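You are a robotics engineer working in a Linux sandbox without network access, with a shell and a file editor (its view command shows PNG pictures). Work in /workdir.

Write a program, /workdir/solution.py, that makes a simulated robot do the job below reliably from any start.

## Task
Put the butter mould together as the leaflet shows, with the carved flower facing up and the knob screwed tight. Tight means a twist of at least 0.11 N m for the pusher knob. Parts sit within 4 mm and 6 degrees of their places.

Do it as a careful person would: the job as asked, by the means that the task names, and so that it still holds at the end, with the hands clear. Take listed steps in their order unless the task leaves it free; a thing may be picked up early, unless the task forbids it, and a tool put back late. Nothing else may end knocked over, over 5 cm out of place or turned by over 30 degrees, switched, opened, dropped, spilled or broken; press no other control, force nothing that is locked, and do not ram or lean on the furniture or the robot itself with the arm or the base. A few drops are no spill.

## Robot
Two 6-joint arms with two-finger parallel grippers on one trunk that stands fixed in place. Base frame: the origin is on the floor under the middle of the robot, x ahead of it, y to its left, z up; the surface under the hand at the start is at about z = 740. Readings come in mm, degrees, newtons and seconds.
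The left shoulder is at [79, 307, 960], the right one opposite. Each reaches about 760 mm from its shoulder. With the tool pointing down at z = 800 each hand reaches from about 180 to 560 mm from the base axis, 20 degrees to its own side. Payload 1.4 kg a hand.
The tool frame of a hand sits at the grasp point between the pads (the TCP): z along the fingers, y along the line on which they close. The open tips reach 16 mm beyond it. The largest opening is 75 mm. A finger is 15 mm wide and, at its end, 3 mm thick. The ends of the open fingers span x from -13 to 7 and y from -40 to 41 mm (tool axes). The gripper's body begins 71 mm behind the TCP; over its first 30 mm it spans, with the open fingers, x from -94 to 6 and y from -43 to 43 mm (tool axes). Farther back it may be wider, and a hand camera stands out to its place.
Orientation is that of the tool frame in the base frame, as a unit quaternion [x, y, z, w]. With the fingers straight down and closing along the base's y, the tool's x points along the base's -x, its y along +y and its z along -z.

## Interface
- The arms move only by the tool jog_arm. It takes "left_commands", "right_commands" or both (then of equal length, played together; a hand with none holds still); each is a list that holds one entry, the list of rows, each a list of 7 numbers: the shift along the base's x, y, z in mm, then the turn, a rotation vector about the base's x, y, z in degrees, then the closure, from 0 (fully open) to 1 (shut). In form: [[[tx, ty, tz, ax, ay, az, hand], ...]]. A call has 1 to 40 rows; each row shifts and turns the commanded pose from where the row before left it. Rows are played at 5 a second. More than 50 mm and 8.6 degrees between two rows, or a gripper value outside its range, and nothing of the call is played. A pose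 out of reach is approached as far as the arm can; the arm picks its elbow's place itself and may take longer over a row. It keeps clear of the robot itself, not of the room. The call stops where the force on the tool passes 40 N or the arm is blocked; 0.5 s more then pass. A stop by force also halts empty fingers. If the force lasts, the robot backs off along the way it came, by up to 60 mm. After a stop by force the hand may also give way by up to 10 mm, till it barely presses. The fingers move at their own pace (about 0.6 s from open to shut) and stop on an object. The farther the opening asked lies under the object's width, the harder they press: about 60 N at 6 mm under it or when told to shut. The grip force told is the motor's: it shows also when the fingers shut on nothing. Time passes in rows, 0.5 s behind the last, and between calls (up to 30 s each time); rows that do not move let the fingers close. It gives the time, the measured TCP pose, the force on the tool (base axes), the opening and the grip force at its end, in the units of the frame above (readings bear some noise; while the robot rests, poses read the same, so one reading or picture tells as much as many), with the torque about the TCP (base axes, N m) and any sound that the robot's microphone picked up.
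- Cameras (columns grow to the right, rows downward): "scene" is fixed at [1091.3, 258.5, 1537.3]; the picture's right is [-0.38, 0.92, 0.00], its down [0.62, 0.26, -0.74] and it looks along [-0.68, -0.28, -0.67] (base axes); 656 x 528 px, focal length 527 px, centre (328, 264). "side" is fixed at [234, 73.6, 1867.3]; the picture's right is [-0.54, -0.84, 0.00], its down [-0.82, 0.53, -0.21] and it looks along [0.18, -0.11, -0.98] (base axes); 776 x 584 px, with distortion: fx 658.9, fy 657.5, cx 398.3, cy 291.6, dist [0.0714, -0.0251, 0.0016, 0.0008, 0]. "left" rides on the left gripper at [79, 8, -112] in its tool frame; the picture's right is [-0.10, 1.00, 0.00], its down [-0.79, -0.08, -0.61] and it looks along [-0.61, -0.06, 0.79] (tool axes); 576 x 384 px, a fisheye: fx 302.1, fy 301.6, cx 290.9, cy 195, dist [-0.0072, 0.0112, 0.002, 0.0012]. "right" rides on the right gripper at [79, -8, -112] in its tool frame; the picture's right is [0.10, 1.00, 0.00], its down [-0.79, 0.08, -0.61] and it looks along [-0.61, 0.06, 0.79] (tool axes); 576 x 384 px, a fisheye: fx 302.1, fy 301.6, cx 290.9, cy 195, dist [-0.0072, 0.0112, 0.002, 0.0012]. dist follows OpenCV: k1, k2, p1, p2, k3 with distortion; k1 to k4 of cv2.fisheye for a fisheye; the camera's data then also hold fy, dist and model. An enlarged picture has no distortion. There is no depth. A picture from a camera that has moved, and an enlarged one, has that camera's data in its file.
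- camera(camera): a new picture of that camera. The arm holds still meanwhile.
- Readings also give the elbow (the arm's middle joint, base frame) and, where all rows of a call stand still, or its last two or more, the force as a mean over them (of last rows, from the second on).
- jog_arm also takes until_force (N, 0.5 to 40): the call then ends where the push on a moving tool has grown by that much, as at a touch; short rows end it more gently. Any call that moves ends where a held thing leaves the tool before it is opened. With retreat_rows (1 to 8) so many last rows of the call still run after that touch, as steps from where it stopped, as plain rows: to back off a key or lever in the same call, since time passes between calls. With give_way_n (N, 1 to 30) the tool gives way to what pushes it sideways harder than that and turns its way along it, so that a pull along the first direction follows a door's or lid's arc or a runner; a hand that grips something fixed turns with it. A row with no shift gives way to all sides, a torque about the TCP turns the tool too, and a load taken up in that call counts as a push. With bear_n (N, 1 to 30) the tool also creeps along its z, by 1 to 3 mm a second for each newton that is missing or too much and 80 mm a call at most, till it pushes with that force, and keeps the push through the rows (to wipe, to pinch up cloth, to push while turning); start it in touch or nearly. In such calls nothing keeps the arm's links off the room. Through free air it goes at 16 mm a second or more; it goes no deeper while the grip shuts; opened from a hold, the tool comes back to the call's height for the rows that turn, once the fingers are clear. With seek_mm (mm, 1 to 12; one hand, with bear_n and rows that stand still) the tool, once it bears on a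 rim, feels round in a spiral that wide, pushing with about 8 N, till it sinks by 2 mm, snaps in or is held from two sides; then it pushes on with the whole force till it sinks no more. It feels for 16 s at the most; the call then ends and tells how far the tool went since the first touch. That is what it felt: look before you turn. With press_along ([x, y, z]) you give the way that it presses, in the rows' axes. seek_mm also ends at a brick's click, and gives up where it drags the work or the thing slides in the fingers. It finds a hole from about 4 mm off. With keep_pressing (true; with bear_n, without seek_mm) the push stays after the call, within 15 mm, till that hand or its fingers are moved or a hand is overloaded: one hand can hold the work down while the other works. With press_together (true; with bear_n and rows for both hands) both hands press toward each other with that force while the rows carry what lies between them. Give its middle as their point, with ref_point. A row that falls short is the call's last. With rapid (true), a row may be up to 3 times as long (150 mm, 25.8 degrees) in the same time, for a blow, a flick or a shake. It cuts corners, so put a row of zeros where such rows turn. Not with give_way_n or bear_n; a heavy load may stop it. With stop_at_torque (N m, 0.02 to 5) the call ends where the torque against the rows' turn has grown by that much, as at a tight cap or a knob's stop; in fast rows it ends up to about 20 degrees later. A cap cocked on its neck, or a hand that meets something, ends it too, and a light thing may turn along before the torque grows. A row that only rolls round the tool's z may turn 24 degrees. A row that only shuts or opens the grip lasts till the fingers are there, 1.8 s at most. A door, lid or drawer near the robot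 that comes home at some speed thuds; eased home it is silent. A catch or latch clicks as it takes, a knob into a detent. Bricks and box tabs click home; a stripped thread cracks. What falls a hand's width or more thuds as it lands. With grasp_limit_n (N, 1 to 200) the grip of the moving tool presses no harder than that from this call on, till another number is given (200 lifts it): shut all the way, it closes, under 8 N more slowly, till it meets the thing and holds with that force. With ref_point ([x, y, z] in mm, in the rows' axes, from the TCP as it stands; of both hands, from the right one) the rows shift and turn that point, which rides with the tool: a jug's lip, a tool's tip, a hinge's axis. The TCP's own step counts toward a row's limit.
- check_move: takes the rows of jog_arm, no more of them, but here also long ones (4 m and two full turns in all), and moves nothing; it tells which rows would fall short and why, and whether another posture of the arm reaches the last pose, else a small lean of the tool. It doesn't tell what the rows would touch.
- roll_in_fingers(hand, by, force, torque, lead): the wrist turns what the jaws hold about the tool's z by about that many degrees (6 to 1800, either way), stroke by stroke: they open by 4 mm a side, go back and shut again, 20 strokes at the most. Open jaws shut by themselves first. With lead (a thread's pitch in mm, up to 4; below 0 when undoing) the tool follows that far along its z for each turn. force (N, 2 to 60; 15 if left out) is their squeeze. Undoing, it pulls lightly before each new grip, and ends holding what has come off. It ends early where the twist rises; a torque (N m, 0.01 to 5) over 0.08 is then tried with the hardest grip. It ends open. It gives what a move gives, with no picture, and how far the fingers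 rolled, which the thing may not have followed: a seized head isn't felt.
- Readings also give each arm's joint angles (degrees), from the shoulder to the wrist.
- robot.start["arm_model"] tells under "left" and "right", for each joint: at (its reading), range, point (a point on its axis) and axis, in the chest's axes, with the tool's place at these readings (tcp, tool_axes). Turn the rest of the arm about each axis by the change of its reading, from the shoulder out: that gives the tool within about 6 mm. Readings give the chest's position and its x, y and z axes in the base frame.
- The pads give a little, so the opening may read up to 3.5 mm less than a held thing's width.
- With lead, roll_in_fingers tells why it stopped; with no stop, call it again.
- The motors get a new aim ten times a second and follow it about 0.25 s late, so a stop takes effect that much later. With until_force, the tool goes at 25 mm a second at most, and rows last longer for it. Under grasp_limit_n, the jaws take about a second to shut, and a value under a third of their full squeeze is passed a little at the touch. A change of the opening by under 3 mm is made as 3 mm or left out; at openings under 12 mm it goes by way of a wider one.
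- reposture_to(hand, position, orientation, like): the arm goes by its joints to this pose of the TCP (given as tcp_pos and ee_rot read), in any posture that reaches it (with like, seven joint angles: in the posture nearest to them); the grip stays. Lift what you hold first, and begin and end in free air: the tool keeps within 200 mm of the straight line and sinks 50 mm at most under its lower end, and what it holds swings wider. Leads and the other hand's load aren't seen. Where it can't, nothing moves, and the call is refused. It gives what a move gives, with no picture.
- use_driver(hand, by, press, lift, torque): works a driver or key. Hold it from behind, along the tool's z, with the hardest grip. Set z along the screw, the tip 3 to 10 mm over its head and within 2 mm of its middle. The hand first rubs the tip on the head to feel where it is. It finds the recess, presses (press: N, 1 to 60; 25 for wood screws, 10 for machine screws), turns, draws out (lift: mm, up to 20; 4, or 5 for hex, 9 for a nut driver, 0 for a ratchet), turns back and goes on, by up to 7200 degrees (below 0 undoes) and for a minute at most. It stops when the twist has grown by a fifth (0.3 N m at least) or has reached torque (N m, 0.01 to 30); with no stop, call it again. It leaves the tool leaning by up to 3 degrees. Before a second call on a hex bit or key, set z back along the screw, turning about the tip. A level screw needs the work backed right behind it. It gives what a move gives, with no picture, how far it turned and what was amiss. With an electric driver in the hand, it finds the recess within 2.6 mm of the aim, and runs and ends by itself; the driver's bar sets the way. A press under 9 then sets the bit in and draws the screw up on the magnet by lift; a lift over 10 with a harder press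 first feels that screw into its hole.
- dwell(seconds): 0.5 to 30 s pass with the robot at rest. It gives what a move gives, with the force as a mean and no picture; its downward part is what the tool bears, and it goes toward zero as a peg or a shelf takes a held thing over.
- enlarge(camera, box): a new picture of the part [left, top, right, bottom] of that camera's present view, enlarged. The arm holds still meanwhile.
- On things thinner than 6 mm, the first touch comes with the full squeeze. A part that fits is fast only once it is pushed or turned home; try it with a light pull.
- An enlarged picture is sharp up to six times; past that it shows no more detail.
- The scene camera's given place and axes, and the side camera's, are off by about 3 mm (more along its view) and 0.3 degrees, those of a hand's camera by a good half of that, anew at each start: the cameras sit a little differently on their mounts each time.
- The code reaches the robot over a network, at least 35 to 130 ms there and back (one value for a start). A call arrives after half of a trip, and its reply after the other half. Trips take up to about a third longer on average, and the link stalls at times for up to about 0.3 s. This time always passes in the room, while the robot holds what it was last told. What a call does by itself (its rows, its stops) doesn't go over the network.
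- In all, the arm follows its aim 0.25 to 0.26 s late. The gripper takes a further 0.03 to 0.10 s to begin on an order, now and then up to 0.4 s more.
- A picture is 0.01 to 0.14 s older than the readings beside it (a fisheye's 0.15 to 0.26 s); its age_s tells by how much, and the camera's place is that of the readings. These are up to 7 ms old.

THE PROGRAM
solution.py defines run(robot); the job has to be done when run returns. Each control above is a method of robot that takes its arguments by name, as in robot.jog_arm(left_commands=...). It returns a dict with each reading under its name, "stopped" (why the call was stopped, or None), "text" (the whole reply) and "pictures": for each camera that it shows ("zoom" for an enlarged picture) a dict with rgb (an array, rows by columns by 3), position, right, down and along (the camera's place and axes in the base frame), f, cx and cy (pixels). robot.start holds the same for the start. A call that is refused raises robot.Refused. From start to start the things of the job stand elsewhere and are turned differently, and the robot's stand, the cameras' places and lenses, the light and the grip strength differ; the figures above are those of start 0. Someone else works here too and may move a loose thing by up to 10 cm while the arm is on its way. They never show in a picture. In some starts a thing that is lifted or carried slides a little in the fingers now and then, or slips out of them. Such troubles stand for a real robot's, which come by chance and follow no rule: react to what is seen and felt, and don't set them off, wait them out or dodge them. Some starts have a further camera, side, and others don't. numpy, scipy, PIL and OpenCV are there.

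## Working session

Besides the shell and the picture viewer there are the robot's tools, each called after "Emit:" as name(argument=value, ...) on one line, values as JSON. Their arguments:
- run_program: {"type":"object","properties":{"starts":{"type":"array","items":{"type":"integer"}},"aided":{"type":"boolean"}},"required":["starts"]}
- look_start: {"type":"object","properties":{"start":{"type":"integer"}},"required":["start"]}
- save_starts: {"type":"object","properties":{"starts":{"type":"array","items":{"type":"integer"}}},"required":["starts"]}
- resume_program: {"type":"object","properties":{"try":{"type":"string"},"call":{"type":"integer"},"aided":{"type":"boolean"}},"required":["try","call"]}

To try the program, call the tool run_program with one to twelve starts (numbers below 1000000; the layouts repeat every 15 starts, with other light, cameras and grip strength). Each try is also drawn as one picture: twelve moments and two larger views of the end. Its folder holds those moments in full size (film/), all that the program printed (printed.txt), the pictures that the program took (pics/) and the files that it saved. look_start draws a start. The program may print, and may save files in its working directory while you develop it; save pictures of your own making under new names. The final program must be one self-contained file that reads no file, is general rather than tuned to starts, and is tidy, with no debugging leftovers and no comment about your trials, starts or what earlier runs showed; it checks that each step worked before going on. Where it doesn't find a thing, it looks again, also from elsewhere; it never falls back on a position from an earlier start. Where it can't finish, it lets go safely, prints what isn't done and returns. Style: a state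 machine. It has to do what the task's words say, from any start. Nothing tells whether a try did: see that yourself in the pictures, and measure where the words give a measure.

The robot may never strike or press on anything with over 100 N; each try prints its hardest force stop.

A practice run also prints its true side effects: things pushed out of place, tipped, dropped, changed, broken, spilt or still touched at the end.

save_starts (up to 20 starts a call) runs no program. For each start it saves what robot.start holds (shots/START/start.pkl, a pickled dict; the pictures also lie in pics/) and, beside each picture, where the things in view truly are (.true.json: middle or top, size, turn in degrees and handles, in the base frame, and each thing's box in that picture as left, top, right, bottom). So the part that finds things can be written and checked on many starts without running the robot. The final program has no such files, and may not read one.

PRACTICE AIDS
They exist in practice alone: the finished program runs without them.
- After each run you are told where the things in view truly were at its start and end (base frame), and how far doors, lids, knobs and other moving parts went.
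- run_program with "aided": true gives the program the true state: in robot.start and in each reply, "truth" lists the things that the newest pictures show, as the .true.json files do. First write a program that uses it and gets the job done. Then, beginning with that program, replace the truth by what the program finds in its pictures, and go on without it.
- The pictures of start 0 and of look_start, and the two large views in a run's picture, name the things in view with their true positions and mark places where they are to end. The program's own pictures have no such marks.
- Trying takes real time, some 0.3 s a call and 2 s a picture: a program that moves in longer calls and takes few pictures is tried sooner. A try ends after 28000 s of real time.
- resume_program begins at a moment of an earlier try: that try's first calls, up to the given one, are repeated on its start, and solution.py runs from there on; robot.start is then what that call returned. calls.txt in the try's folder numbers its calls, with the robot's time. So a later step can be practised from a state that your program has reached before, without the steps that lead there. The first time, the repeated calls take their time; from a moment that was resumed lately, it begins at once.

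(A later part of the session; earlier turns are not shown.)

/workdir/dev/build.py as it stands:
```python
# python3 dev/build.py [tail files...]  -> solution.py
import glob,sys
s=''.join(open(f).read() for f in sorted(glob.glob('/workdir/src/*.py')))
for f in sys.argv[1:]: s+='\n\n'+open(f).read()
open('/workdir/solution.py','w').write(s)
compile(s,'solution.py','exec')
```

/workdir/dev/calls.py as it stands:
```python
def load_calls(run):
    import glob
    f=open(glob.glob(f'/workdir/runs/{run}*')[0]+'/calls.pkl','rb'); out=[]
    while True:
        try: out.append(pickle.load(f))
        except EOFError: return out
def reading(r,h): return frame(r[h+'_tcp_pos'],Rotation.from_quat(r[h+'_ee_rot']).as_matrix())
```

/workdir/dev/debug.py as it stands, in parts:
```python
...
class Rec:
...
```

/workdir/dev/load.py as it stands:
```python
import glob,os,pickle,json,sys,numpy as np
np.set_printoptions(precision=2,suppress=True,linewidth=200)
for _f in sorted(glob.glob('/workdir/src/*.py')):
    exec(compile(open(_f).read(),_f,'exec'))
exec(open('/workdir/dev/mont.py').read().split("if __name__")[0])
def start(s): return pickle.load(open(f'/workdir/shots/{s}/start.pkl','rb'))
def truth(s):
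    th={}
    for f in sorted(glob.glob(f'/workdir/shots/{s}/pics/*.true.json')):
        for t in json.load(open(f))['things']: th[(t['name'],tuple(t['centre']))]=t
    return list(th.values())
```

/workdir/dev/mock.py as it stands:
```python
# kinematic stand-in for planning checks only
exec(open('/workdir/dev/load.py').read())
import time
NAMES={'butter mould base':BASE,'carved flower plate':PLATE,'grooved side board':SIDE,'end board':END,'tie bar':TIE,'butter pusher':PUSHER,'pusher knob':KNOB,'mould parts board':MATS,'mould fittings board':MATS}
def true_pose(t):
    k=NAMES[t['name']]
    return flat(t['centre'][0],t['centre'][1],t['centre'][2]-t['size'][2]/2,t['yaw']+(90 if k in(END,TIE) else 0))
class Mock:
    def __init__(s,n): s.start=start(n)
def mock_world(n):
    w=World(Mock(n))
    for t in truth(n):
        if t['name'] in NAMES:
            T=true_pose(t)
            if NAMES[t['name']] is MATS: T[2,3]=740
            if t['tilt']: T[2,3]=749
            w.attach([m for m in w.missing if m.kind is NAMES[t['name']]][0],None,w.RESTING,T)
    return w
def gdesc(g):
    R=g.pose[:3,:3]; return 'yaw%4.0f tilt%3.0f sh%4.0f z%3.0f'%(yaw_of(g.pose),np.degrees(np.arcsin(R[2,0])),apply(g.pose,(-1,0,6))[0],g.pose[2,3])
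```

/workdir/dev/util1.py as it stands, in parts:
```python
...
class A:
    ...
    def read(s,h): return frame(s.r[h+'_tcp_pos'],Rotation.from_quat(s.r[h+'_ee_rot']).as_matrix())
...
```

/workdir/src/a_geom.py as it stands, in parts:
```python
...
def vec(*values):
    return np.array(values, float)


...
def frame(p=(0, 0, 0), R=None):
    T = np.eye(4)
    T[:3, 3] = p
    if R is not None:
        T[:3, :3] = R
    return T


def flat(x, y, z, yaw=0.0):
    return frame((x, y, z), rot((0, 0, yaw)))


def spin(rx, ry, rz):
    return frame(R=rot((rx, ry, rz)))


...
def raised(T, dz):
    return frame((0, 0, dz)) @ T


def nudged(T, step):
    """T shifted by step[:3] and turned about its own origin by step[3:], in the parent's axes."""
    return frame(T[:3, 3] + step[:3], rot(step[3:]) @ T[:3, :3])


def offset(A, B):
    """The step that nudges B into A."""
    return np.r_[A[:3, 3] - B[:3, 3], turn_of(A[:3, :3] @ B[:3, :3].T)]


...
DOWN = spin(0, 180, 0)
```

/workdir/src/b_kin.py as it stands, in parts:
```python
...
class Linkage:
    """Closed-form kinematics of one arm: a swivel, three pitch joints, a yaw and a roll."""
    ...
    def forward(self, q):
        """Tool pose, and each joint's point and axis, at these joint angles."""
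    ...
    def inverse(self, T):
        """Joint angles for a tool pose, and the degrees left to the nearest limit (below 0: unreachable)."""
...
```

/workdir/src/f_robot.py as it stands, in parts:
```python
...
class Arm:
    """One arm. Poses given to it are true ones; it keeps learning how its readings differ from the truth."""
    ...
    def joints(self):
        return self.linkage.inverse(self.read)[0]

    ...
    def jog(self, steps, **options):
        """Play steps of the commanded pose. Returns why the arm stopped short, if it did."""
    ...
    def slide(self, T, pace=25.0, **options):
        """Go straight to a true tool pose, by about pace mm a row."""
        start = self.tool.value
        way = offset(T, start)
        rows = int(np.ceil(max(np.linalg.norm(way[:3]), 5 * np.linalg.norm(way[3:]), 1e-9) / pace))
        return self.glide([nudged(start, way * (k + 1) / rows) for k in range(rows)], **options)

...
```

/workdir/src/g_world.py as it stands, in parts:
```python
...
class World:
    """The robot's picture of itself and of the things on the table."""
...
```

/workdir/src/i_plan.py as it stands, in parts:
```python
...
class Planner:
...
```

Emit:
run_program(starts=[5,9], aided=true)

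```text
start 5: the program ran to its end; ended at 450 s after 368 calls; force stops 0; side effects: none; picture: runs/010_start5/film.png
truly, at the start (base frame, mm): butter mould base middle [393.0, -108.0, 790.0], turned -154.0 degrees; carved flower plate middle [409.0, 89.0, 758.0], turned 89.0 degrees; grooved side board middle [567.0, 268.0, 779.0], turned -2.0 degrees; end board middle [432.0, -281.0, 779.0], turned -89.0 degrees; tie bar middle [612.0, -259.0, 756.0], turned 32.0 degrees; grooved side board middle [478.0, 206.0, 779.0], turned -8.0 degrees; end board middle [434.0, -351.0, 779.0], turned -89.0 degrees; tie bar middle [585.0, -518.0, 756.0], turned -173.0 degrees; butter pusher middle [424.0, -419.0, 785.0], turned 1.0 degrees; pusher knob middle [526.0, -488.0, 767.0], turned -137.0 degrees; mould fittings board middle [524.0, -379.0, 750.0], turned -89.0 degrees; yellow t-shirt middle [571.0, 518.0, 772.0], its own corners (two of the hem, then the upper outer ends) [[575.0, 439.0, 741.0], [567.0, 511.0, 741.0], [669.0, 567.0, 741.0], [494.0, 463.0, 741.0]], the middle of its top edge [593.0, 602.0, 745.0], 21% lying open; mould parts board middle [512.0, 193.0, 744.0], turned -96.0 degrees
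truly, at the end (base frame, mm): butter mould base middle [393.0, -108.0, 790.0], turned -154.0 degrees; carved flower plate middle [394.0, -108.0, 769.0], turned 26.0 degrees; grooved side board middle [410.0, -140.0, 790.0], turned 26.0 degrees; end board middle [338.0, -135.0, 790.0], turned 28.0 degrees; tie bar middle [465.0, -73.0, 827.0], turned -154.0 degrees; grooved side board middle [377.0, -76.0, 790.0], turned -154.0 degrees; end board middle [449.0, -82.0, 790.0], turned 28.0 degrees; tie bar middle [585.0, -518.0, 756.0], turned -173.0 degrees; butter pusher middle [424.0, -419.0, 785.0], turned 1.0 degrees; pusher knob middle [526.0, -488.0, 767.0], turned -137.0 degrees; mould parts board middle [512.0, 193.0, 744.0], turned -96.0 degrees; butter mould leaflet middle [797.0, -55.0, 873.0], turned -90.0 degrees; mould fittings board middle [524.0, -379.0, 750.0], turned -89.0 degrees
Not done: tie bar, pusher, knob

start 9: the program ran to its end; ended at 480 s after 434 calls; force stops 0; side effects: none; picture: runs/010_start9/film.png
truly, at the start (base frame, mm): butter mould base middle [366.0, -194.0, 790.0], turned 144.0 degrees; carved flower plate middle [442.0, -10.0, 758.0], turned 142.0 degrees; grooved side board middle [480.0, 198.0, 779.0], turned 175.0 degrees; end board middle [429.0, -382.0, 779.0], turned -90.0 degrees; tie bar middle [613.0, -169.0, 747.0], turned 47.0 degrees; grooved side board middle [563.0, 46.0, 779.0], turned -91.0 degrees; end board middle [429.0, -452.0, 779.0], turned -90.0 degrees; tie bar middle [511.0, -411.0, 756.0], turned 24.0 degrees; butter pusher middle [340.0, -546.0, 781.0], turned 55.0 degrees; pusher knob middle [530.0, -598.0, 767.0], turned -123.0 degrees; yellow t-shirt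 middle [571.0, 418.0, 772.0], its own corners (two of the hem, then the upper outer ends) [[575.0, 339.0, 741.0], [567.0, 411.0, 741.0], [669.0, 467.0, 741.0], [494.0, 363.0, 741.0]], the middle of its top edge [593.0, 502.0, 745.0], 21% lying open; mould fittings board middle [519.0, -481.0, 750.0], turned -90.0 degrees; mould parts board middle [512.0, 112.0, 744.0], turned -92.0 degrees
truly, at the end (base frame, mm): butter mould base middle [366.0, -193.0, 790.0], turned 144.0 degrees; carved flower plate middle [366.0, -193.0, 769.0], turned 144.0 degrees; grooved side board middle [387.0, -163.0, 790.0], turned 144.0 degrees; end board middle [316.0, -156.0, 790.0], turned -36.0 degrees; tie bar middle [613.0, -169.0, 747.0], turned 47.0 degrees; grooved side board middle [345.0, -222.0, 790.0], turned -36.0 degrees; end board middle [415.0, -229.0, 790.0], turned -36.0 degrees; tie bar middle [431.0, -240.0, 827.0], turned 144.0 degrees; butter pusher middle [340.0, -546.0, 781.0], turned 55.0 degrees; pusher knob middle [530.0, -598.0, 767.0], turned -123.0 degrees; mould fittings board middle [519.0, -481.0, 750.0], turned -90.0 degrees; butter mould leaflet middle [794.0, -237.0, 873.0], turned -89.0 degrees; mould parts board middle [512.0, 112.0, 744.0], turned -92.0 degrees
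Not done: tie bar, pusher, knob
```

```bash
cd /workdir && grep -E "^==|MISHAP|FOUND" runs/010_start5/log.txt | cut -c1-200 | awk '{printf "%s; ", $0} /approach|FOUND|MISHAP/{print ""}' | sed 's/ fitted=/ /g; s/real=//g; s/== //g' | cut -c1-420; echo; tail -n 25 runs/010_start9/log.txt | cut -c1-220
```

```text
survey 0 0 ;   FOUND [('base ', np.float64(0.68), [393.0, -111.0, 741.0]), ('mat', 0, [526.0, -382.0, 740.0]), ('mat', 0, [513.0, 190.0, 740.0]), ('flowe', np.float64(0.9), [409.0, 86.0, 749.0]), ('side ', np.floa; 
choose 0 48 ; approach 0 49 ('flower plate', 'right', 'yaw180 tilt-20 sh0 z21 skew0', 'seat', array([0., 0., 0.])); 
grasp 0 88 ; lift 0 101 ; carry 0 110 ; align 0 124 ; insert 0 187 ; release 0 198 ; choose 1 212 ; approach 1 213 ('side board', 'left', 'yaw180 tilt-0 sh0 z46 skew0', 'seat', array([  0.,  36., 180.])); 
grasp 1 231 ; lift 1 245 ; carry 1 255 ; align 1 277 ; insert 1 365 ; release 1 423 ; choose 2 438 ; approach 2 439 ('side board', 'left', 'yaw180 tilt-20 sh0 z47 skew0', 'spot', array([280.,   0.,   0.])); 
grasp 2 453 ; lift 2 469 ; carry 2 478 ; MISHAP [('carry', 1791), ('travel', 1638), ('moved', 1632)]; 
recover 2 484 ; choose 2 488 ; search 2 488 ;   FOUND [('side ', np.float64(0.88), [511.0, 157.0, 749.0])] missing []; 
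choose 2 496 ; approach 2 497 ('side board', 'left', 'yaw180 tilt-10 sh0 z47 skew0', 'spot', array([280.,   0.,   0.])); 
grasp 2 505 ; lift 2 517 ; carry 2 526 ; put_down 2 541 ; release 2 560 ; choose 2 570 ; approach 2 570 ('side board', 'right', 'yaw180 tilt-0 sh0 z46 skew0', 'seat', array([  0., -36.,   0.])); 
grasp 2 587 ; lift 2 599 ; carry 2 608 ; align 2 624 ; insert 2 658 ; release 2 713 ; choose 3 728 ; approach 3 734 ('end board', 'right', 'yaw180 tilt-20 sh0 z53 skew0', 'seat', array([-61.5,   0. ,  90. ])); 
grasp 3 749 ; lift 3 763 ; carry 3 772 ; align 3 794 ; insert 3 832 ; align 3 846 ; insert 3 873 ; release 3 926 ; choose 4 947 ; approach 4 949 ('end board', 'right', 'yaw180 tilt-20 sh0 z53 skew0', 'seat', array([61.5,  0. , 90. ])); 
grasp 4 964 ; lift 4 979 ; carry 4 988 ; align 4 1011 ; insert 4 1100 ; release 4 1151 ; choose 5 1175 ; approach 5 1184 ('tie bar', 'right', 'yaw180 tilt28 sh0 z21 skew0', 'seat', array([ 80.,   0., -90.])); 
grasp 5 1206 ; lift 5 1219 ; carry 5 1229 ; align 5 1263 ; insert 5 1280 ; release 5 1314 ; choose 6 1334 ; give_up 6 1337 ; 

== insert fitted=5 real=1486 
   #422 jog_arm r 5 rows [  0.9  -0.2 -13.6  -0.   -0.    0.8]  t 469.9 p [430.7, -240.0, 852.1] F [0.3, 0.1, 0.6] w 16.9 50.1  
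     @423 right tie ba 0.87 d [-0.4  0.   0.5 -0.  -0.1  0. ] err[-5.9  1.6  0.1] y0 t0/0
     @423 right base b 0.85 d [ 0.3 -0.3 -0.  -0.  -0.1 -0. ] err[-6.1  1.4  2.1] y0 t0/0
     @424 scene tie ba 0.84 d [ 0.1 -0.  -0.   0.1 -0.   0. ] err[-6.   1.1  0.3] y0 t0/0
     @424 scene base b 0.76 d [-0.1  0.7 -0.  -0.   0.   0. ] err[-6.2  1.7  2.1] y0 t0/0
     @425 side  tie ba none d [0. 0. 0. 0. 0. 0.] err[-6.3  1.4  0.9] y0 t0/0
     @425 side  base b 0.73 d [-0. -0.  0. -0.  0.  0.] err[-6.2  1.7  2.1] y0 t0/0
  misfit [15.2  0.7  0.3] [ 0.5  0.4 15.2  0.3  0.1  0.1] true [-0.2  0.2 16.5]
   #426 jog_arm r 6 rows [ -0.3   2.  -17.2   0.6   0.5  -0. ]  t 474.2 p [431.3, -239.2, 837.4] F [2.8, 2.2, 6.1] w 16.9 50.5  
     @427 right tie ba 0.84 d [-0.4  0.   0.4 -0.   0.1 -0. ] err[-6.6  2.6  0.1] y1 t0/0
     @427 right base b 0.82 d [-0.3  0.3 -0.   0.1  0.1  0. ] err[-6.5  1.9  2.1] y0 t0/0
     @428 scene tie ba 0.75 d [ 0.1 -0.1 -0.1  0.1 -0.1  0. ] err[-6.4  1.8  0.5] y0 t0/0
     @428 scene base b 0.81 d [-0.   0.5  0.  -0.1 -0.  -0. ] err[-6.3  1.8  2.1] y0 t0/0
     @429 side  tie ba none d [0. 0. 0. 0. 0. 0.] err[-6.6  2.   0.9] y0 t0/0
     @429 side  base b 0.72 d [-0.  -0.1  0.  -0.   0.  -0. ] err[-6.3  1.7  2.1] y0 t0/0
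  misfit [1.2 0.8 0.2] [-0.3  0.6  1.2  0.2 -0.   0.2] true [-0.8  1.   2.5]
== release fitted=5 real=1519 
   #430 jog_arm r 4 rows [0. 0. 0. 0. 0. 0.]  t 478.2 p [431.9, -239.3, 836.3] F [-2.6, -1.4, 1.7] w 25.1 0.0  
   #431 jog_arm r 7 rows [ 0.6  0.4 48.9  0.1 -0.3  0. ]  t 480.2 p [432.3, -238.6, 881.5] F [0.7, -0.4, -1.6] w 25.1 0.0  
     @432 right base b 0.73 d [-0.7  0.7  0.  -0.  -0.   0.1] err[-7.   2.5  2.2] y0 t0/0
     @433 scene base b 0.80 d [ 0.5 -0.7  0.   0.   0.  -0.1] err[-6.5  1.8  2.2] y0 t0/0
     @434 side  base b 0.69 d [ 0.1 -0.   0.   0.   0.  -0. ] err[-6.4  1.8  2.2] y0 t0/0
== choose fitted=6 real=1541 
== give_up fitted=6 real=1543 
```

```bash
cd /workdir && awk '/== approach fitted=1/{f=1} /== approach fitted=2/{f=0} f' runs/010_start5/log.txt | cut -c1-170 | sed 's/jog_arm//; s/  */ /g'
```

```text
== approach fitted=1 real=213 ('side board', 'left', 'yaw180 tilt-0 sh0 z46 skew0', 'seat', array([ 0., 36., 180.]))
 #61 r 22 rows [-335.2 -426.7 175.2 9. 14.8 -116. ] t 91.9 p [59.0, -530.8, 1000.3] F [1.1, -0.6, -1.6] w 60.4 0.0 
 #62 l 18 rows [ 344.1 -314.5 -124.1 0.1 0.2 -80.5] t 96.4 p [476.4, 203.9, 878.6] F [-6.9, 1.1, -0.4] w 34.2 0.1 
 @63 left side b 0.93 d [-0.1 0.4 -0. -0. -0. 0. ] err[-1.5 0.5 -0.1] y-0 t0/0
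== grasp fitted=1 real=231 
 #64 l 6 rows [ 0.8 4.9 -46.1 -1.4 -0.1 -2. ] t 98.7 p [476.3, 209.6, 831.4] F [-2.4, -0.7, 1.8] w 34.2 0.0 
 @65 left side b 0.88 d [-0.1 0.2 -0. -0. -0. 0. ] err[-1.7 0.7 -0.1] y-0 t0/0
 #66 l 6 rows [ 2.3 -1.9 -38. -1.7 -0.5 0.2] t 101.0 p [479.6, 207.2, 793.2] F [-0.5, 0.1, 1.3] w 34.2 0.0 
 @67 left side b 0.89 d [ 0. -0.1 0. -0. 0. -0. ] err[-1.6 0.6 -0.1] y-0 t0/0
 #68 l 4 rows [0. 0. 0. 0. 0. 0.] t 103.1 p [479.3, 206.7, 793.0] F [-3.8, 0.2, 1.4] w 15.6 50.0 
== lift fitted=1 real=245 
 #69 l 5 rows [ 0.8 -0.1 28.9 -0. -0.2 -0. ] t 104.7 p [480.2, 207.3, 818.0] F [0.5, -0.9, -3.1] w 15.6 50.3 
 @70 left side b 0.86 d [-0.2 0. -0.2 0.4 -0.2 -0.2] err[-2.5 0.9 0.9] y0 t1/1
 @71 scene side b 0.83 d [ 0. 0. 0.2 -0.1 0.1 -0. ] err[-2.3 1.7 -0.8] y0 t1/1
 @72 side side b 0.84 d [ 0. -0. -0. 0.1 0. 0. ] err[-2.7 1.2 -0.4] y0 t1/1
== carry fitted=1 real=255 
 #73 l 28 rows [-103.2 -287.7 90.8 0.9 -2.8 -146.3] t 112.3 p [374.6, -80.7, 909.3] F [3.9, -4.9, 0.2] w 15.6 49.9 
 @74 left side b 0.79 d [-0.8 -0.5 3.3 0.5 -1.2 0.2] err[-3.6 -2.5 2.7] y1 t2/2
 @74 left base b 0.80 d [-1.4 0.8 0. -0. 0. 0.1] err[-2.5 0.7 1.1] y0 t0/0
 @75 scene side b 0.85 d [ 0.1 0.3 0. -0.4 0.2 0. ] err[-2.7 0.9 -0.7] y1 t3/2
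 @75 scene base b 0.72 d [-0. 0.1 -0. 0. -0. -0. ] err[-2.5 0.7 1.1] y0 t0/0
 @76 side side b 0.44 d [0. 0. 0. 0. 0. 0.] err[-2.6 0.9 -0.5] y1 t3/2
 @76 side base b 0.66 d [ 0. 0. 0. -0. -0. -0.] err[-2.5 0.7 1.1] y0 t0/0
== align fitted=1 real=277 
 misfit [100. 3.9 2.6] [ -0.3 -3.2 100. -2.4 -1.1 -0.5] true [ -0.5 -1.6 101.5]
 #77 l 5 rows [ -2.8 -1.7 -11.2 -1.4 -1.6 0.9] t 115.8 p [373.0, -82.6, 897.5] F [5.0, -6.0, 0.0] w 15.6 50.0 
 @78 left side b 0.85 d [-0. 0. 0.1 0. -0.1 -0. ] err[-4.6 -0.5 -0.4] y0 t0/0
 @78 left base b 0.80 d [-0.5 -0. 0. 0. -0. -0. ] err[-3. 0.7 1.1] y0 t0/0
 @79 scene side b 0.81 d [ 0. 0.1 -0. -0.1 0. 0. ] err[-3.7 0.8 -0.6] y0 t0/0
 @79 scene base b 0.72 d [ 0. -0. -0. 0. -0. 0.] err[-2.9 0.7 1.1] y0 t0/0
 @80 side side b 0.55 d [-0. 0. 0. -0. -0. -0.] err[-3.7 0.8 -0.5] y0 t0/0
 @80 side base b 0.74 d [ 0. 0.1 -0. 0. 0. -0. ] err[-2.9 0.8 1. ] y0 t0/0
 misfit [88. 1.2 0.2] [-0.4 -0.7 88. -0. -0.2 0.3] true [-1. -0.2 89.5]
 #81 l 3 rows [ 0.2 -1.1 -0.9 0.1 -0.2 -1. ] t 118.9 p [372.9, -82.9, 897.1] F [4.5, -5.3, -0.3] w 15.6 49.9 
 @82 left side b 0.83 d [-0. -0. 0.1 0. -0.1 -0. ] err[-3.8 0.4 0.1] y0 t0/0
 @82 left base b 0.81 d [-0. -0. 0. -0. -0. 0.] err[-2.9 0.8 1. ] y0 t0/0
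 @83 scene side b 0.82 d [ 0.1 0. -0. -0. 0.1 0. ] err[-3.6 0.6 0.1] y0 t0/0
 @83 scene base b 0.73 d [ 0. -0. -0. 0. -0. 0.] err[-2.9 0.8 1. ] y0 t0/0
 @84 side side b 0.57 d [-0. 0. -0. -0. -0. -0.] err[-3.6 0.6 0.2] y0 t0/0
 @84 side base b 0.73 d [ 0. 0. -0. 0. 0. -0.] err[-2.9 0.8 1. ] y0 t0/0
 misfit [87.7 0.7 0. ] [-0.5 -0.5 87.7 -0. 0. -0.1] true [-1. -0.2 88.5]
 #85 l 3 rows [-0.5 0.4 -3.6 0.3 0.2 0.7] t 122.0 p [372.0, -83.4, 895.2] F [2.5, -1.4, 0.9] w 15.6 49.9 
 @86 left side b 0.84 d [-0. -0. 0.1 0. -0. -0. ] err[-3.5 1. -0.7] y0 t0/1
 @86 left base b 0.81 d [-0. -0. -0. 0. -0. -0.] err[-2.9 0.8 1. ] y0 t0/0
 @87 scene side b 0.82 d [ 0. 0. -0. -0. 0.1 0. ] err[-3.4 1.1 -0.2] y0 t0/1
 @87 scene base b 0.74 d [ 0. -0.1 -0. 0. -0. 0. ] err[-2.9 0.8 1. ] y0 t0/0
 @88 side side b 0.56 d [-0. 0. 0. -0. -0. -0.] err[-3.4 1. -0.1] y0 t0/1
 @88 side base b 0.73 d [ 0. 0. -0. 0. 0. -0.] err[-2.8 0.8 1. ] y0 t0/0
 misfit [86.4 0.8 0.1] [ 0.4 -0.4 86.4 0. 0.1 0.2] true [ 0.4 0.2 87.5]
 #89 l 3 rows [ 0.3 -0. 1.5 -0.2 0.5 -0.8] t 125.2 p [374.4, -84.2, 897.7] F [-4.2, 5.8, -1.8] w 15.6 50.0 
 @90 left side b 0.87 d [-0. -0. 0.1 0. -0. -0. ] err[-2.1 2.1 -0.7] y1 t0/1
 @90 left base b 0.79 d [ 0.1 0.2 0. -0. 0. 0.1] err[-2.7 1. 1. ] y0 t0/0
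 @91 scene side b 0.83 d [ 0.1 -0. 0. -0. 0.1 0. ] err[-3.5 1.1 -0.3] y1 t0/1
 @91 scene base b 0.75 d [-0. -0.1 -0. 0. -0. -0. ] err[-2.8 1. 1. ] y0 t0/0
 @92 side side b 0.56 d [-0. 0. -0. -0. -0. -0.] err[-3.7 0.8 -0.1] y1 t0/1
 @92 side base b 0.74 d [ 0. 0. -0. 0. 0. -0.] err[-2.9 0.8 1. ] y0 t0/0
 misfit [89.5 3.1 0.2] [ 0.8 2.1 89.5 0.2 -0. -0.6] true [ 0.3 2.5 90.5]
 #93 l 3 rows [ 1.5 2.9 -0.4 0.1 -0.6 1.3] t 128.3 p [373.7, -80.4, 894.7] F [3.8, -5.2, -1.4] w 15.6 49.4 
 @94 left side b 0.76 d [ 0. 0. 0. 0.1 -0. -0. ] err[-3.4 0.7 1.1] y0 t1/0
 @94 left base b 0.81 d [ 0. 0.1 0. -0. -0. -0. ] err[-2.9 0.9 1. ] y0 t0/0
 @95 scene side b 0.81 d [ 0. 0. 0.1 -0. 0. 0. ] err[-3.7 0.7 0.2] y0 t1/0
 @95 scene base b 0.75 d [ 0. -0. 0. 0. -0. 0.] err[-2.9 0.9 1. ] y0 t0/0
 @96 side side b 0.60 d [-0. -0. -0. 0. -0. 0.] err[-3.8 0.7 0.1] y0 t1/0
 @96 side base b 0.75 d [ 0. 0. -0. -0. 0. 0.] err[-2.9 0.9 1. ] y0 t0/0
 misfit [85.6 2.4 0.3] [-0. -2.1 85.6 -0.3 0.1 0.2] true [-0.5 -1.6 86.5]
 #97 l 3 rows [-0.5 -1.8 -0.6 -0.2 0.6 -0.9] t 131.3 p [373.6, -81.4, 894.7] F [3.4, -5.0, -1.3] w 15.6 50.1 
 @98 left side b 0.84 d [ 0. -0. 0.1 0. -0. -0. ] err[-3.9 0.6 -0. ] y0 t0/0
 @98 left base b 0.83 d [-0. 0. 0. -0. -0. 0.] err[-2.9 0.9 1. ] y0 t0/0
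 @99 scene side b 0.82 d [ 0. 0. -0. -0. 0. 0.] err[-3.9 0.6 -0.2] y0 t0/0
 @99 scene base b 0.75 d [ 0. -0.1 -0. 0. 0. -0. ] err[-2.9 0.9 1. ] y0 t0/0
 @100 side side b 0.58 d [-0. 0. 0. -0. -0. 0.] err[-3.9 0.6 -0.2] y0 t0/0
 @100 side base b 0.74 d [0. 0. 0. 0. 0. 0.] err[-2.9 1. 1. ] y0 t0/0
 misfit [85.3 1.4 0.2] [ 0.8 -1. 85.3 -0.1 -0.2 -0.1] true [-0.1 -0.7 86.5]
 #101 l 3 rows [ 2. 1. 2. 0.3 -0.6 0.8] t 134.3 p [375.8, -82.9, 899.5] F [-3.4, 5.5, -2.5] w 15.6 49.6 
 @102 left side b 0.85 d [-0. -0. 0.1 0. -0. 0. ] err[-3.6 0.9 -1.4] y0 t0/1
 @102 left base b 0.80 d [-0.1 -0. -0. 0. -0. 0. ] err[-3. 0.9 1. ] y0 t0/0
 @103 scene side b 0.81 d [ 0. 0. -0.1 -0. 0.1 -0. ] err[-3.2 1.2 -0.5] y0 t0/1
 @103 scene base b 0.74 d [-0.1 -0.1 -0. 0. 0. -0. ] err[-3. 1. 1.] y0 t0/0
 @104 side side b 0.56 d [-0. 0. 0. -0. -0. -0.] err[-3.2 1.1 -0.3] y0 t0/1
 @104 side base b 0.73 d [ 0. 0. -0. 0. -0. -0.] err[-3. 1. 1.] y0 t0/0
 misfit [91.2 2.6 0.5] [-1.2 1.9 91.2 0.5 0.1 0.3] true [-1. 2. 92.5]
 #105 l 3 rows [-3. -1.2 -5.8 0. 0.6 -1.1] t 137.3 p [372.7, -82.1, 893.3] F [0.7, -1.4, 0.0] w 15.6 49.9 
== insert fitted=1 real=365 
 #106 l 5 rows [ 2.8 1.1 -7.8 -0. -1. 1.3] t 138.9 p [374.0, -82.0, 882.5] F [4.6, -6.0, -0.6] w 15.6 50.2 
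 @107 left side b 0.88 d [-0.1 -0. 0.3 0. -0.1 0. ] err[-4.1 0.1 0.5] y0 t0/1
 @107 left base b 0.82 d [-0.4 -0.5 0. -0. -0. -0.1] err[-3.4 0.5 1. ] y0 t0/0
 @108 scene side b 0.81 d [ 0.1 -0. -0.1 -0. 0.1 0. ] err[-3.9 0.9 -0.4] y0 t0/1
 @108 scene base b 0.76 d [-0. -0.2 -0. 0. 0. 0. ] err[-3.1 0.9 1. ] y0 t0/0
 @109 side side b 0.54 d [ 0. 0. 0. -0. -0. -0.] err[-3.9 0.8 -0.2] y0 t0/1
 @109 side base b 0.74 d [ 0. 0. -0. 0. 0. -0.] err[-3.1 1. 1. ] y0 t0/0
 misfit [73.2 1.1 0.2] [-0.5 -0.5 73.2 0.2 0. 0.3] true [-1. -0.2 74.5]
 #110 l 7 rows [ -0. -0.6 -25.3 0.5 0.3 -1. ] t 142.8 p [375.1, -81.8, 861.0] F [-0.4, 0.7, 0.3] w 15.6 50.1 
 @111 left side b 0.64 d [ 0.3 -0. -0.3 -0.1 0.3 -0.1] err[-2.9 2.3 -0.3] y0 t0/0
 @111 left base b 0.85 d [ 0.4 0.8 -0. -0. 0. 0.1] err[-2.6 1.8 1. ] y0 t0/0
 @112 scene side b 0.80 d [-0.1 -0.1 0.2 0.1 -0.2 0. ] err[-3.2 2.1 -0. ] y0 t0/0
 @112 scene base b 0.73 d [ 0.1 -0.2 -0. -0. -0. 0. ] err[-2.8 1.6 0.9] y0 t0/0
 @113 side side b 0.52 d [-0. -0. 0. 0. -0. 0.] err[-3.5 1.7 0.1] y0 t0/0
 @113 side base b 0.77 d [ 0. 0. -0. 0. -0. 0.] err[-3. 1.3 0.9] y0 t0/0
 misfit [52.6 0.6 0.1] [-0.5 -0.1 52.6 -0.1 -0. -0.1] true [-0.5 0.7 53.5]
 #114 l 8 rows [ -0.6 0.4 -29.7 -0.1 -0. 0.7] t 147.1 p [374.0, -82.1, 832.4] F [0.1, 0.4, 0.4] w 15.6 50.3 
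 @115 left side b 0.85 d [-0.2 0.1 0.5 0.1 -0.2 0.1] err[-4.5 0.4 0.1] y0 t0/1
 @115 left base b 0.86 d [-0.8 -0.5 0. 0.1 -0. -0. ] err[-3.7 0.8 0.9] y0 t0/0
 @116 scene side b 0.75 d [ 0.1 0. -0.2 -0.1 0.1 -0. ] err[-4. 0.9 0.3] y0 t0/1
 @116 scene base b 0.77 d [-0.1 -0.6 0. -0. 0. 0. ] err[-3.4 0.7 1. ] y0 t0/0
 @117 side side b 0.63 d [ 0.1 0. -0. -0.1 -0. -0. ] err[-3.9 0.7 0.6] y0 t0/1
 @117 side base b 0.71 d [-0.1 -0. 0. 0. 0. -0. ] err[-3.2 1. 0.9] y0 t0/0
 misfit [24. 0.6 0.2] [-0.4 -0.3 24. 0.2 -0. 0.1] true [-1. -0.2 24.5]
 #118 l 8 rows [ -0.2 -0.4 -25.7 0.2 0. -0.1] t 151.4 p [373.6, -82.7, 809.1] F [-1.1, 3.0, 5.8] w 15.6 50.3 
 @119 left side b 0.85 d [-0.1 0.1 0.4 -0.1 -0.2 0. ] err[-4.4 0.2 -0.9] y0 t0/0
 @119 left base b 0.87 d [-0.7 -0.3 -0. -0. 0. -0. ] err[-3.9 0.7 0.9] y0 t0/0
 @120 scene side b 0.76 d [ 0.1 0. -0.2 -0. 0.1 0. ] err[-4.1 0.7 0. ] y0 t0/0
 @120 scene base b 0.76 d [ 0. -0.4 0. -0. -0. 0.1] err[-3.6 0.7 0.9] y0 t0/0
 @121 side side b 0.65 d [ 0. -0. 0. 0. -0. 0.] err[-4. 0.4 0.3] y0 t0/0
 @121 side base b 0.67 d [-0.1 -0. -0. 0. 0. -0. ] err[-3.4 0.8 0.9] y0 t0/0
 misfit [1.8 0.5 0.1] [-0.3 -0.2 1.8 -0. -0.1 0.1] true [-1. -0.2 2.5]
== release fitted=1 real=423 
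 #122 l 4 rows [0. 0. 0. 0. 0. 0.] t 155.3 p [373.6, -83.0, 809.8] F [0.8, -0.8, 0.6] w 23.6 0.0 
 #123 l 7 rows [ 0.3 -0.3 49.2 -0.2 -0.1 -0. ] t 157.3 p [375.8, -82.6, 851.6] F [-0.4, -0.2, -1.3] w 23.6 0.1 
 @124 left base b 0.81 d [ 0.2 0.3 0. -0. 0. -0. ] err[-3.2 1.1 0.9] y0 t0/0
 @125 scene base b 0.73 d [-0.2 -0. -0. 0. 0. 0. ] err[-3.4 1.1 0.9] y0 t0/0
 @126 side base b 0.69 d [-0. -0.1 0. -0. 0. 0. ] err[-3.4 1. 0.9] y0 t0/0
== choose fitted=2 real=438 
```

```bash
cd /workdir && cat > dev/hyst.py <<'E'
exec(open('/workdir/dev/mock.py').read()); exec(open('/workdir/dev/calls.py').read())
def moves(run):
    C=load_calls(run); st=C[0][2]; L={h:Linkage(st['arm_model'][h],frame(st['chest position'])) for h in('left','right')}
    cmd={h:reading(st,h) for h in L}; out=[]
    for n,(name,kw,r) in enumerate(C[1:],1):
        if name!='jog_arm': continue
        h='left' if 'left_commands' in kw else 'right'; qs=[L[h].inverse(cmd[h])[0]]
        for row in kw[h+'_commands'][0]:
            cmd[h]=nudged(cmd[h],np.array(row[:6])); qs.append(L[h].inverse(cmd[h])[0])
        if r['stopped']: cmd[h]=reading(r,h)
        out.append((n,h,np.array(qs),L[h].inverse(reading(r,h))[0],r))
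    return out
if __name__=='__main__':
    np.set_printoptions(precision=2,suppress=True,linewidth=200,floatmode='fixed',sign=' ')
    lo,hi=int(sys.argv[2]),int(sys.argv[3]); last={}
    for n,h,qs,q,r in moves(sys.argv[1]):
        if lo<=n<=hi and h in last: print(n,h[0],len(qs)-1,'dcmd',qs[-1]-qs[0],'dq',q-last[h],'lag',qs[-1]-q)
        last[h]=q
E
python3 dev/hyst.py 010_start5 73 123; python3 dev/hyst.py 010_start9 30 70; cat dev/parfit.py
```

```text
73 l 28 dcmd [  43.75    3.41  -27.04   24.46    2.18 -102.61] dq [  43.75    3.92  -28.23   26.05    1.33 -102.75] lag [ 0.08 -0.71  0.66 -0.73  0.71 -0.06]
77 l 5 dcmd [ 0.57 -3.88  9.87 -8.09  0.50  1.47] dq [ 0.51 -4.18 10.58 -8.79  0.64  1.12] lag [ 0.13 -0.41 -0.05 -0.02  0.57  0.29]
81 l 3 dcmd [ 0.10 -0.03  0.31 -0.35  0.17 -0.87] dq [ 0.06 -0.10  0.29 -0.23  0.10 -0.30] lag [ 0.17 -0.34 -0.03 -0.14  0.64 -0.28]
85 l 3 dcmd [ 0.03  0.43  0.02 -0.11 -0.01  0.77] dq [ 0.22  0.03  0.41 -0.43  0.27  0.46] lag [-0.01  0.05 -0.43  0.18  0.36  0.03]
89 l 3 dcmd [-0.25  0.08 -0.58  0.63 -0.61 -1.03] dq [-0.30  0.42 -1.37  0.83 -0.32 -0.88] lag [ 0.03 -0.29  0.36 -0.02  0.08 -0.13]
93 l 3 dcmd [-0.12 -0.57  1.23 -0.90  0.56  1.13] dq [-0.07 -0.52  1.64 -0.75  0.29  0.73] lag [-0.02 -0.33 -0.05 -0.17  0.35  0.28]
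97 l 3 dcmd [-0.06  0.42 -0.73  0.47 -0.62 -0.93] dq [-0.05 -0.13  0.19 -0.29 -0.35 -0.26] lag [-0.03  0.21 -0.97  0.59  0.07 -0.39]
101 l 3 dcmd [-0.02  0.24 -0.77  0.45  0.68  0.77] dq [ 0.01  0.46 -1.85  1.00  0.34  0.34] lag [-0.06 -0.01  0.11  0.04  0.40  0.04]
105 l 3 dcmd [ 0.18 -0.01  1.24 -0.84 -0.52 -0.86] dq [ 0.08 -0.00  1.30 -0.50 -0.43 -0.83] lag [ 0.03 -0.03  0.06 -0.31  0.31  0.01]
106 l 5 dcmd [-0.02 -0.37  2.63 -2.90  0.89  1.28] dq [ 0.01 -0.47  3.41 -3.58  0.37  0.93] lag [-0.00  0.08 -0.73  0.38  0.83  0.37]
110 l 7 dcmd [ 0.02  1.07  3.77 -4.32 -0.02 -0.97] dq [-0.17  0.87  3.27 -3.84 -0.14 -0.51] lag [ 0.19  0.28 -0.22 -0.09  0.95 -0.09]
114 l 8 dcmd [ 0.05  1.17  4.67 -5.93  0.01  0.79] dq [ 0.19  0.95  4.87 -6.02  0.18  0.41] lag [ 0.05  0.50 -0.42 -0.01  0.78  0.28]
118 l 8 dcmd [ 0.07  1.98  2.31 -4.09  0.08 -0.05] dq [ 0.07  1.87  1.94 -3.56 -0.02  0.07] lag [ 0.04  0.61 -0.05 -0.54  0.88  0.17]
122 l 4 dcmd [ 0.00  0.00  0.00  0.00  0.00  0.00] dq [-0.03 -0.06 -0.07  0.07 -0.15 -0.03] lag [ 0.08  0.67  0.02 -0.61  1.03  0.19]
123 l 7 dcmd [-0.00 -2.98 -5.88  8.61  0.01 -0.01] dq [-0.10 -2.27 -5.40  7.50  0.42 -0.10] lag [ 0.17 -0.03 -0.47  0.50  0.62  0.29]
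32 r 4 dcmd [ 0.42  0.67  0.70 -1.08  0.29  0.71] dq [ 0.39  0.83  0.49 -0.92  0.50  0.18] lag [ 0.13  0.12  0.17 -0.43  0.35  0.21]
36 r 3 dcmd [ 0.28 -0.66  0.34 -0.30 -0.53 -0.70] dq [ 0.35 -0.33  0.35 -0.32 -0.03 -0.16] lag [ 0.07 -0.21  0.16 -0.40 -0.16 -0.34]
40 r 5 dcmd [-0.22  2.45  0.79 -2.80 -0.10  0.75] dq [ 0.08  1.86  0.63 -2.27  0.06  0.46] lag [-0.23  0.38  0.32 -0.92 -0.32 -0.06]
44 r 4 dcmd [ 0.00  0.00  0.00  0.00  0.00  0.00] dq [-0.16 -0.04  0.65 -1.04 -0.16 -0.19] lag [-0.07  0.43 -0.33  0.11 -0.16  0.14]
45 r 7 dcmd [-0.03 -6.71 -3.79 10.21 -0.03 -0.02] dq [ 0.04 -6.09 -4.34 10.35  0.07  0.03] lag [-0.14 -0.19  0.22 -0.03 -0.27  0.09]
49 r 17 dcmd [-91.24 -19.09 -17.91  43.04  -8.34 -55.30] dq [-91.61 -19.72 -17.17  42.79  -8.47 -55.24] lag [ 0.23  0.44 -0.51  0.22 -0.14  0.03]
50 l 18 dcmd [ 87.15  16.97  13.43 -64.60   6.28   7.70] dq [ 87.62  16.81  13.37 -64.12   6.48   7.96] lag [-0.40 -0.04  0.18 -0.41 -0.21 -0.14]
52 l 5 dcmd [  0.39   5.17   3.84 -10.95   1.15  -2.12] dq [  0.25   4.86   4.06 -11.09   0.91  -1.91] lag [-0.25  0.27 -0.04 -0.27  0.03 -0.34]
54 l 7 dcmd [ 0.35  5.89  2.82 -8.70  0.35  1.14] dq [ 0.07  6.15  2.29 -8.17  0.11  0.42] lag [ 0.03  0.01  0.49 -0.80  0.27  0.38]
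56 l 4 dcmd [ 0.00  0.00  0.00  0.00  0.00  0.00] dq [-0.07  0.11  0.01 -0.14 -0.08  0.20] lag [ 0.10 -0.10  0.48 -0.66  0.34  0.18]
57 l 5 dcmd [-0.01 -4.09 -1.83  5.69 -0.00 -0.01] dq [-0.02 -3.94 -1.08  5.02  0.06  0.21] lag [ 0.11 -0.25 -0.28  0.00  0.28 -0.03]
61 l 20 dcmd [ 42.69  24.24 -64.40  42.33   7.37   9.16] dq [ 42.68  23.92 -64.26  42.46   7.05   8.97] lag [ 0.11  0.07 -0.42 -0.13  0.60  0.15]
65 l 5 dcmd [-0.31  0.93  2.46 -4.31 -0.61  0.43] dq [-0.13  0.82  2.34 -3.97 -0.02  0.34] lag [-0.07  0.18 -0.30 -0.48  0.01  0.25]
69 l 3 dcmd [-0.08  0.30  0.74 -0.96 -0.00  0.12] dq [-0.19  0.56  0.30 -0.67 -0.12  0.26] lag [ 0.04 -0.08  0.14 -0.76  0.13  0.12]
from scipy.spatial import cKDTree
def parfit(kind,p,items,names,rounds=(1.5,1.0,0.7,0.5,0.4,0.3,0.3),sd=2.0):
    """items: (view,node,others)"""
    p=dict(p); p0=dict(p)
    for reach in rounds:
        sh=make(kind,p); alts=[make(kind,{**p,k:p[k]+0.02}) for k in names]
        H=np.eye(len(names))/sd**2; g=np.array([p0[k]-p[k] for k in names])/sd**2; back=[]
        for v,n,oth in items:
            n.shape=sh; t=Trace(v,n,oth); spread=max(0.9,reach*np.median(t.scale)); t.scan(2.5*spread,1.0)
            gaps,trust=t.match(spread); w=trust*t.weights/(4*(0.25**2+(0.12*t.scale)**2))
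            Jp=t.slopes()[0][1]; eye=apply(inv(n.pose),v.camera.pose[:3,3]); Js=[]
            for a in alts:
                pl=a.contour(eye)[0]; d,i=cKDTree(pl).query(t.places)
                Js.append(np.where(d<0.1,((v.project(apply(n.pose,pl[i]))[0]-t.uv)*t.normals).sum(1)/0.02,0))
            Js=np.array(Js).T
            A=np.linalg.inv(Jp.T@(Jp*w[:,None])+np.eye(6)/100); B=Jp.T@(Js*w[:,None]); b=Jp.T@(gaps*w)
            H+=Js.T@(Js*w[:,None])-B.T@A@B; g+=Js.T@(gaps*w)-B.T@A@b; back.append((n,A,B,b))
        d=np.linalg.solve(H,g)
        for k,x in zip(names,d): p[k]+=x
        for n,A,B,b in back: n.local=nudged(n.local,A@(b-B@d))
    sh=make(kind,p)
    for v,n,o in items: n.shape=sh
    print(kind,' '.join(f'{k}={p[k]:.2f}({s:.2f})' for k,s in zip(names,np.sqrt(np.diag(np.linalg.inv(H))))),[round(Trace(v,n,o).support(),2) for v,n,o in items])
    return p
```

```bash
cd /workdir && cat > dev/exp4.py <<'E'
def run(robot):
    w=World(Rec(robot)); P=Planner(w); rng=np.random.default_rng(1); F0=Arm.FRICTION.copy(); res={}
    arm=w.arms[0]; arm.opening=20; L=arm.linkage
    def lateral(T,hop,rows):
        # all joints that don't drive the descent come from the same side each time
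        q0=arm.joints(); q1=L.inverse(T)[0]; side=np.array([1,0,0,0,1,1.])
        qs=[q0+(q1-q0)*(k+1)/rows-side*hop*(1-k/(rows-1)) for k in range(rows)]
        last=L.forward(q0)[0]; steps=[]
        for q in qs: A=L.forward(q)[0]; steps.append(offset(A,last)); last=A
        arm.jog(steps+[np.zeros(6)]*2)
    for place in [flat(390,-130,960,40)@DOWN, flat(440,-60,930,-20)@DOWN@spin(0,-20,0)]:
        for mode in ['c1','c.5','c0','hop','slow.5']:
            Arm.FRICTION=F0*{'c1':1,'c.5':.5,'c0':0,'hop':0,'slow.5':.5}[mode]
            arm.slide(raised(place,15),30); arm.slide(place,8)
            if mode=='hop': lateral(raised(arm.read,-4),vec(.3,0,0,0,.6,.9),4)
            for k in range(7):
                T=nudged(arm.read,np.r_[rng.normal(0,1,2),-5,rng.normal(0,.3,3)])
                if mode=='hop': lateral(T,vec(.3,0,0,0,.6,.9),4)
                else: arm.slide(T,1.5 if mode=='slow.5' else 6)
                e=offset(arm.read,T); res.setdefault(mode,[]).append(e)
    for m,e in res.items(): print(m,np.sqrt(np.mean(np.square(e),0)).round(2).tolist())
E
python3 dev/build.py dev/debug.py dev/exp4.py; awk '/== approach fitted=3/{f=1} /== approach fitted=4/{f=0} f' runs/010_start5/log.txt | grep -E "==|misfit|#" | cut -c1-150 | sed 's/jog_arm//; s/  */ /g' | tail -n 32
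```

```text
== lift fitted=3 real=763 
 #227 r 5 rows [ 1.2 0. 28.6 0. -0.3 0. ] t 284.3 p [431.8, -280.0, 826.8] F [-0.3, -0.1, -2.4] w 11.2 50.1 
== carry fitted=3 real=772 
 #231 r 22 rows [-94. 144.2 92.3 3.5 7.5 113.6] t 290.6 p [339.3, -137.6, 918.9] F [0.3, -0.8, -1.2] w 11.0 49.6 
== align fitted=3 real=794 
 misfit [108.6 4. 0.2] [ -3.1 0.6 108.6 -0.1 0.1 -4. ] true [ -3.3 0.2 108.5]
 #235 r 6 rows [ -0.7 3.5 -43.1 -0.1 0.4 4. ] t 294.6 p [338.5, -133.9, 877.8] F [3.4, 1.0, -0.3] w 11.0 50.6 
 misfit [66.9 1.6 0.6] [ 1.6 -0. 66.9 0.6 0.1 0.2] true [ 1.2 0.2 67.5]
 #239 r 3 rows [ 1.1 -1.8 -1. 0.5 -0.8 -0.3] t 297.7 p [338.2, -135.9, 876.4] F [4.0, 1.9, -0.6] w 11.0 49.2 
 misfit [65. 1.4 0.1] [ 1.1 0.8 65. 0.1 -0.1 0.2] true [ 0.3 0.7 65.5]
 #243 r 3 rows [ 0.8 -2.2 -3. -0.7 0.1 -0.8] t 301.1 p [338.5, -137.0, 873.7] F [1.1, 1.2, 0.3] w 11.0 50.4 
 misfit [62.7 0.7 0.2] [-0.3 0.5 62.7 -0. 0.2 -0.2] true [-0.6 1.1 63.5]
== insert fitted=3 real=832 
 #247 r 5 rows [ 0.1 2. -11.8 0.7 0.1 0.8] t 305.0 p [337.7, -136.3, 869.6] F [0.7, -4.3, 24.0] w 11.0 49.6 
 misfit [60.7 0.6 1.1] [ 0. 0.4 60.7 -0. -1.1 -0.4] true [-0.6 1.1 61.5]
== align fitted=3 real=846 
 misfit [60.7 0.6 1.1] [ 0. 0.4 60.7 -0. -1.1 -0.4] true [-0.6 1.1 61.5]
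 #251 r 3 rows [-0.9 0.7 16.3 -0.8 -0.3 -0.3] t 308.3 p [337.9, -133.2, 877.7] F [-0.6, -1.1, -1.7] w 11.0 50.2 
 misfit [66.3 2.7 0.6] [ 2.6 -0.6 66.3 0.2 -0.5 0.4] true [ 2.1 -0.2 67.5]
 #255 r 3 rows [ 0.6 -2.6 -3.4 -0.3 -0.5 -0.5] t 311.6 p [338.0, -136.3, 874.4] F [3.2, 2.0, -1.5] w 11.0 50.0 
 misfit [62.7 0.6 0.3] [-0. 0.6 62.7 0. 0.3 0.2] true [-0.6 1.1 64.5]
== insert fitted=3 real=873 
 #259 r 5 rows [ -0.6 1.2 -13.7 0.5 0.7 -0.2] t 315.2 p [338.2, -135.0, 862.6] F [0.4, -0.3, 1.7] w 11.2 49.5 
 misfit [51.7 0.6 0.9] [ 0.4 -0.2 51.7 -0.3 -0.8 -0.7] true [-0.2 -0.2 52.5]
 #263 r 7 rows [ 0.4 0. -24.1 -1.2 -0.5 1.4] t 319.7 p [338.8, -134.9, 838.2] F [0.7, -0.3, 1.2] w 11.0 49.8 
 misfit [27.7 1.6 0.9] [-1.1 -1. 27.7 -0.6 0.6 -0.2] true [-0.2 -0.2 28.5]
 #267 r 8 rows [ -1.4 0.8 -29.6 0.7 1.1 0.1] t 324.5 p [338.3, -134.6, 810.8] F [-0.4, 0.0, 12.5] w 11.0 50.3 
 misfit [1.7 1.6 0.8] [-0.9 -0.9 1.7 -0.8 0.1 0.9] true [-0.2 -0.2 2.5]
== release fitted=3 real=926 
 #271 r 4 rows [0. 0. 0. 0. 0. 0.] t 329.6 p [339.1, -134.7, 812.3] F [-0.6, -0.4, -0.3] w 19.2 0.0 
 #272 r 7 rows [ 0.8 0.4 48.9 0.1 -0.3 -0. ] t 331.6 p [339.2, -134.3, 854.0] F [0.3, -0.1, -1.7] w 19.2 0.2 
== choose fitted=4 real=947 
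```

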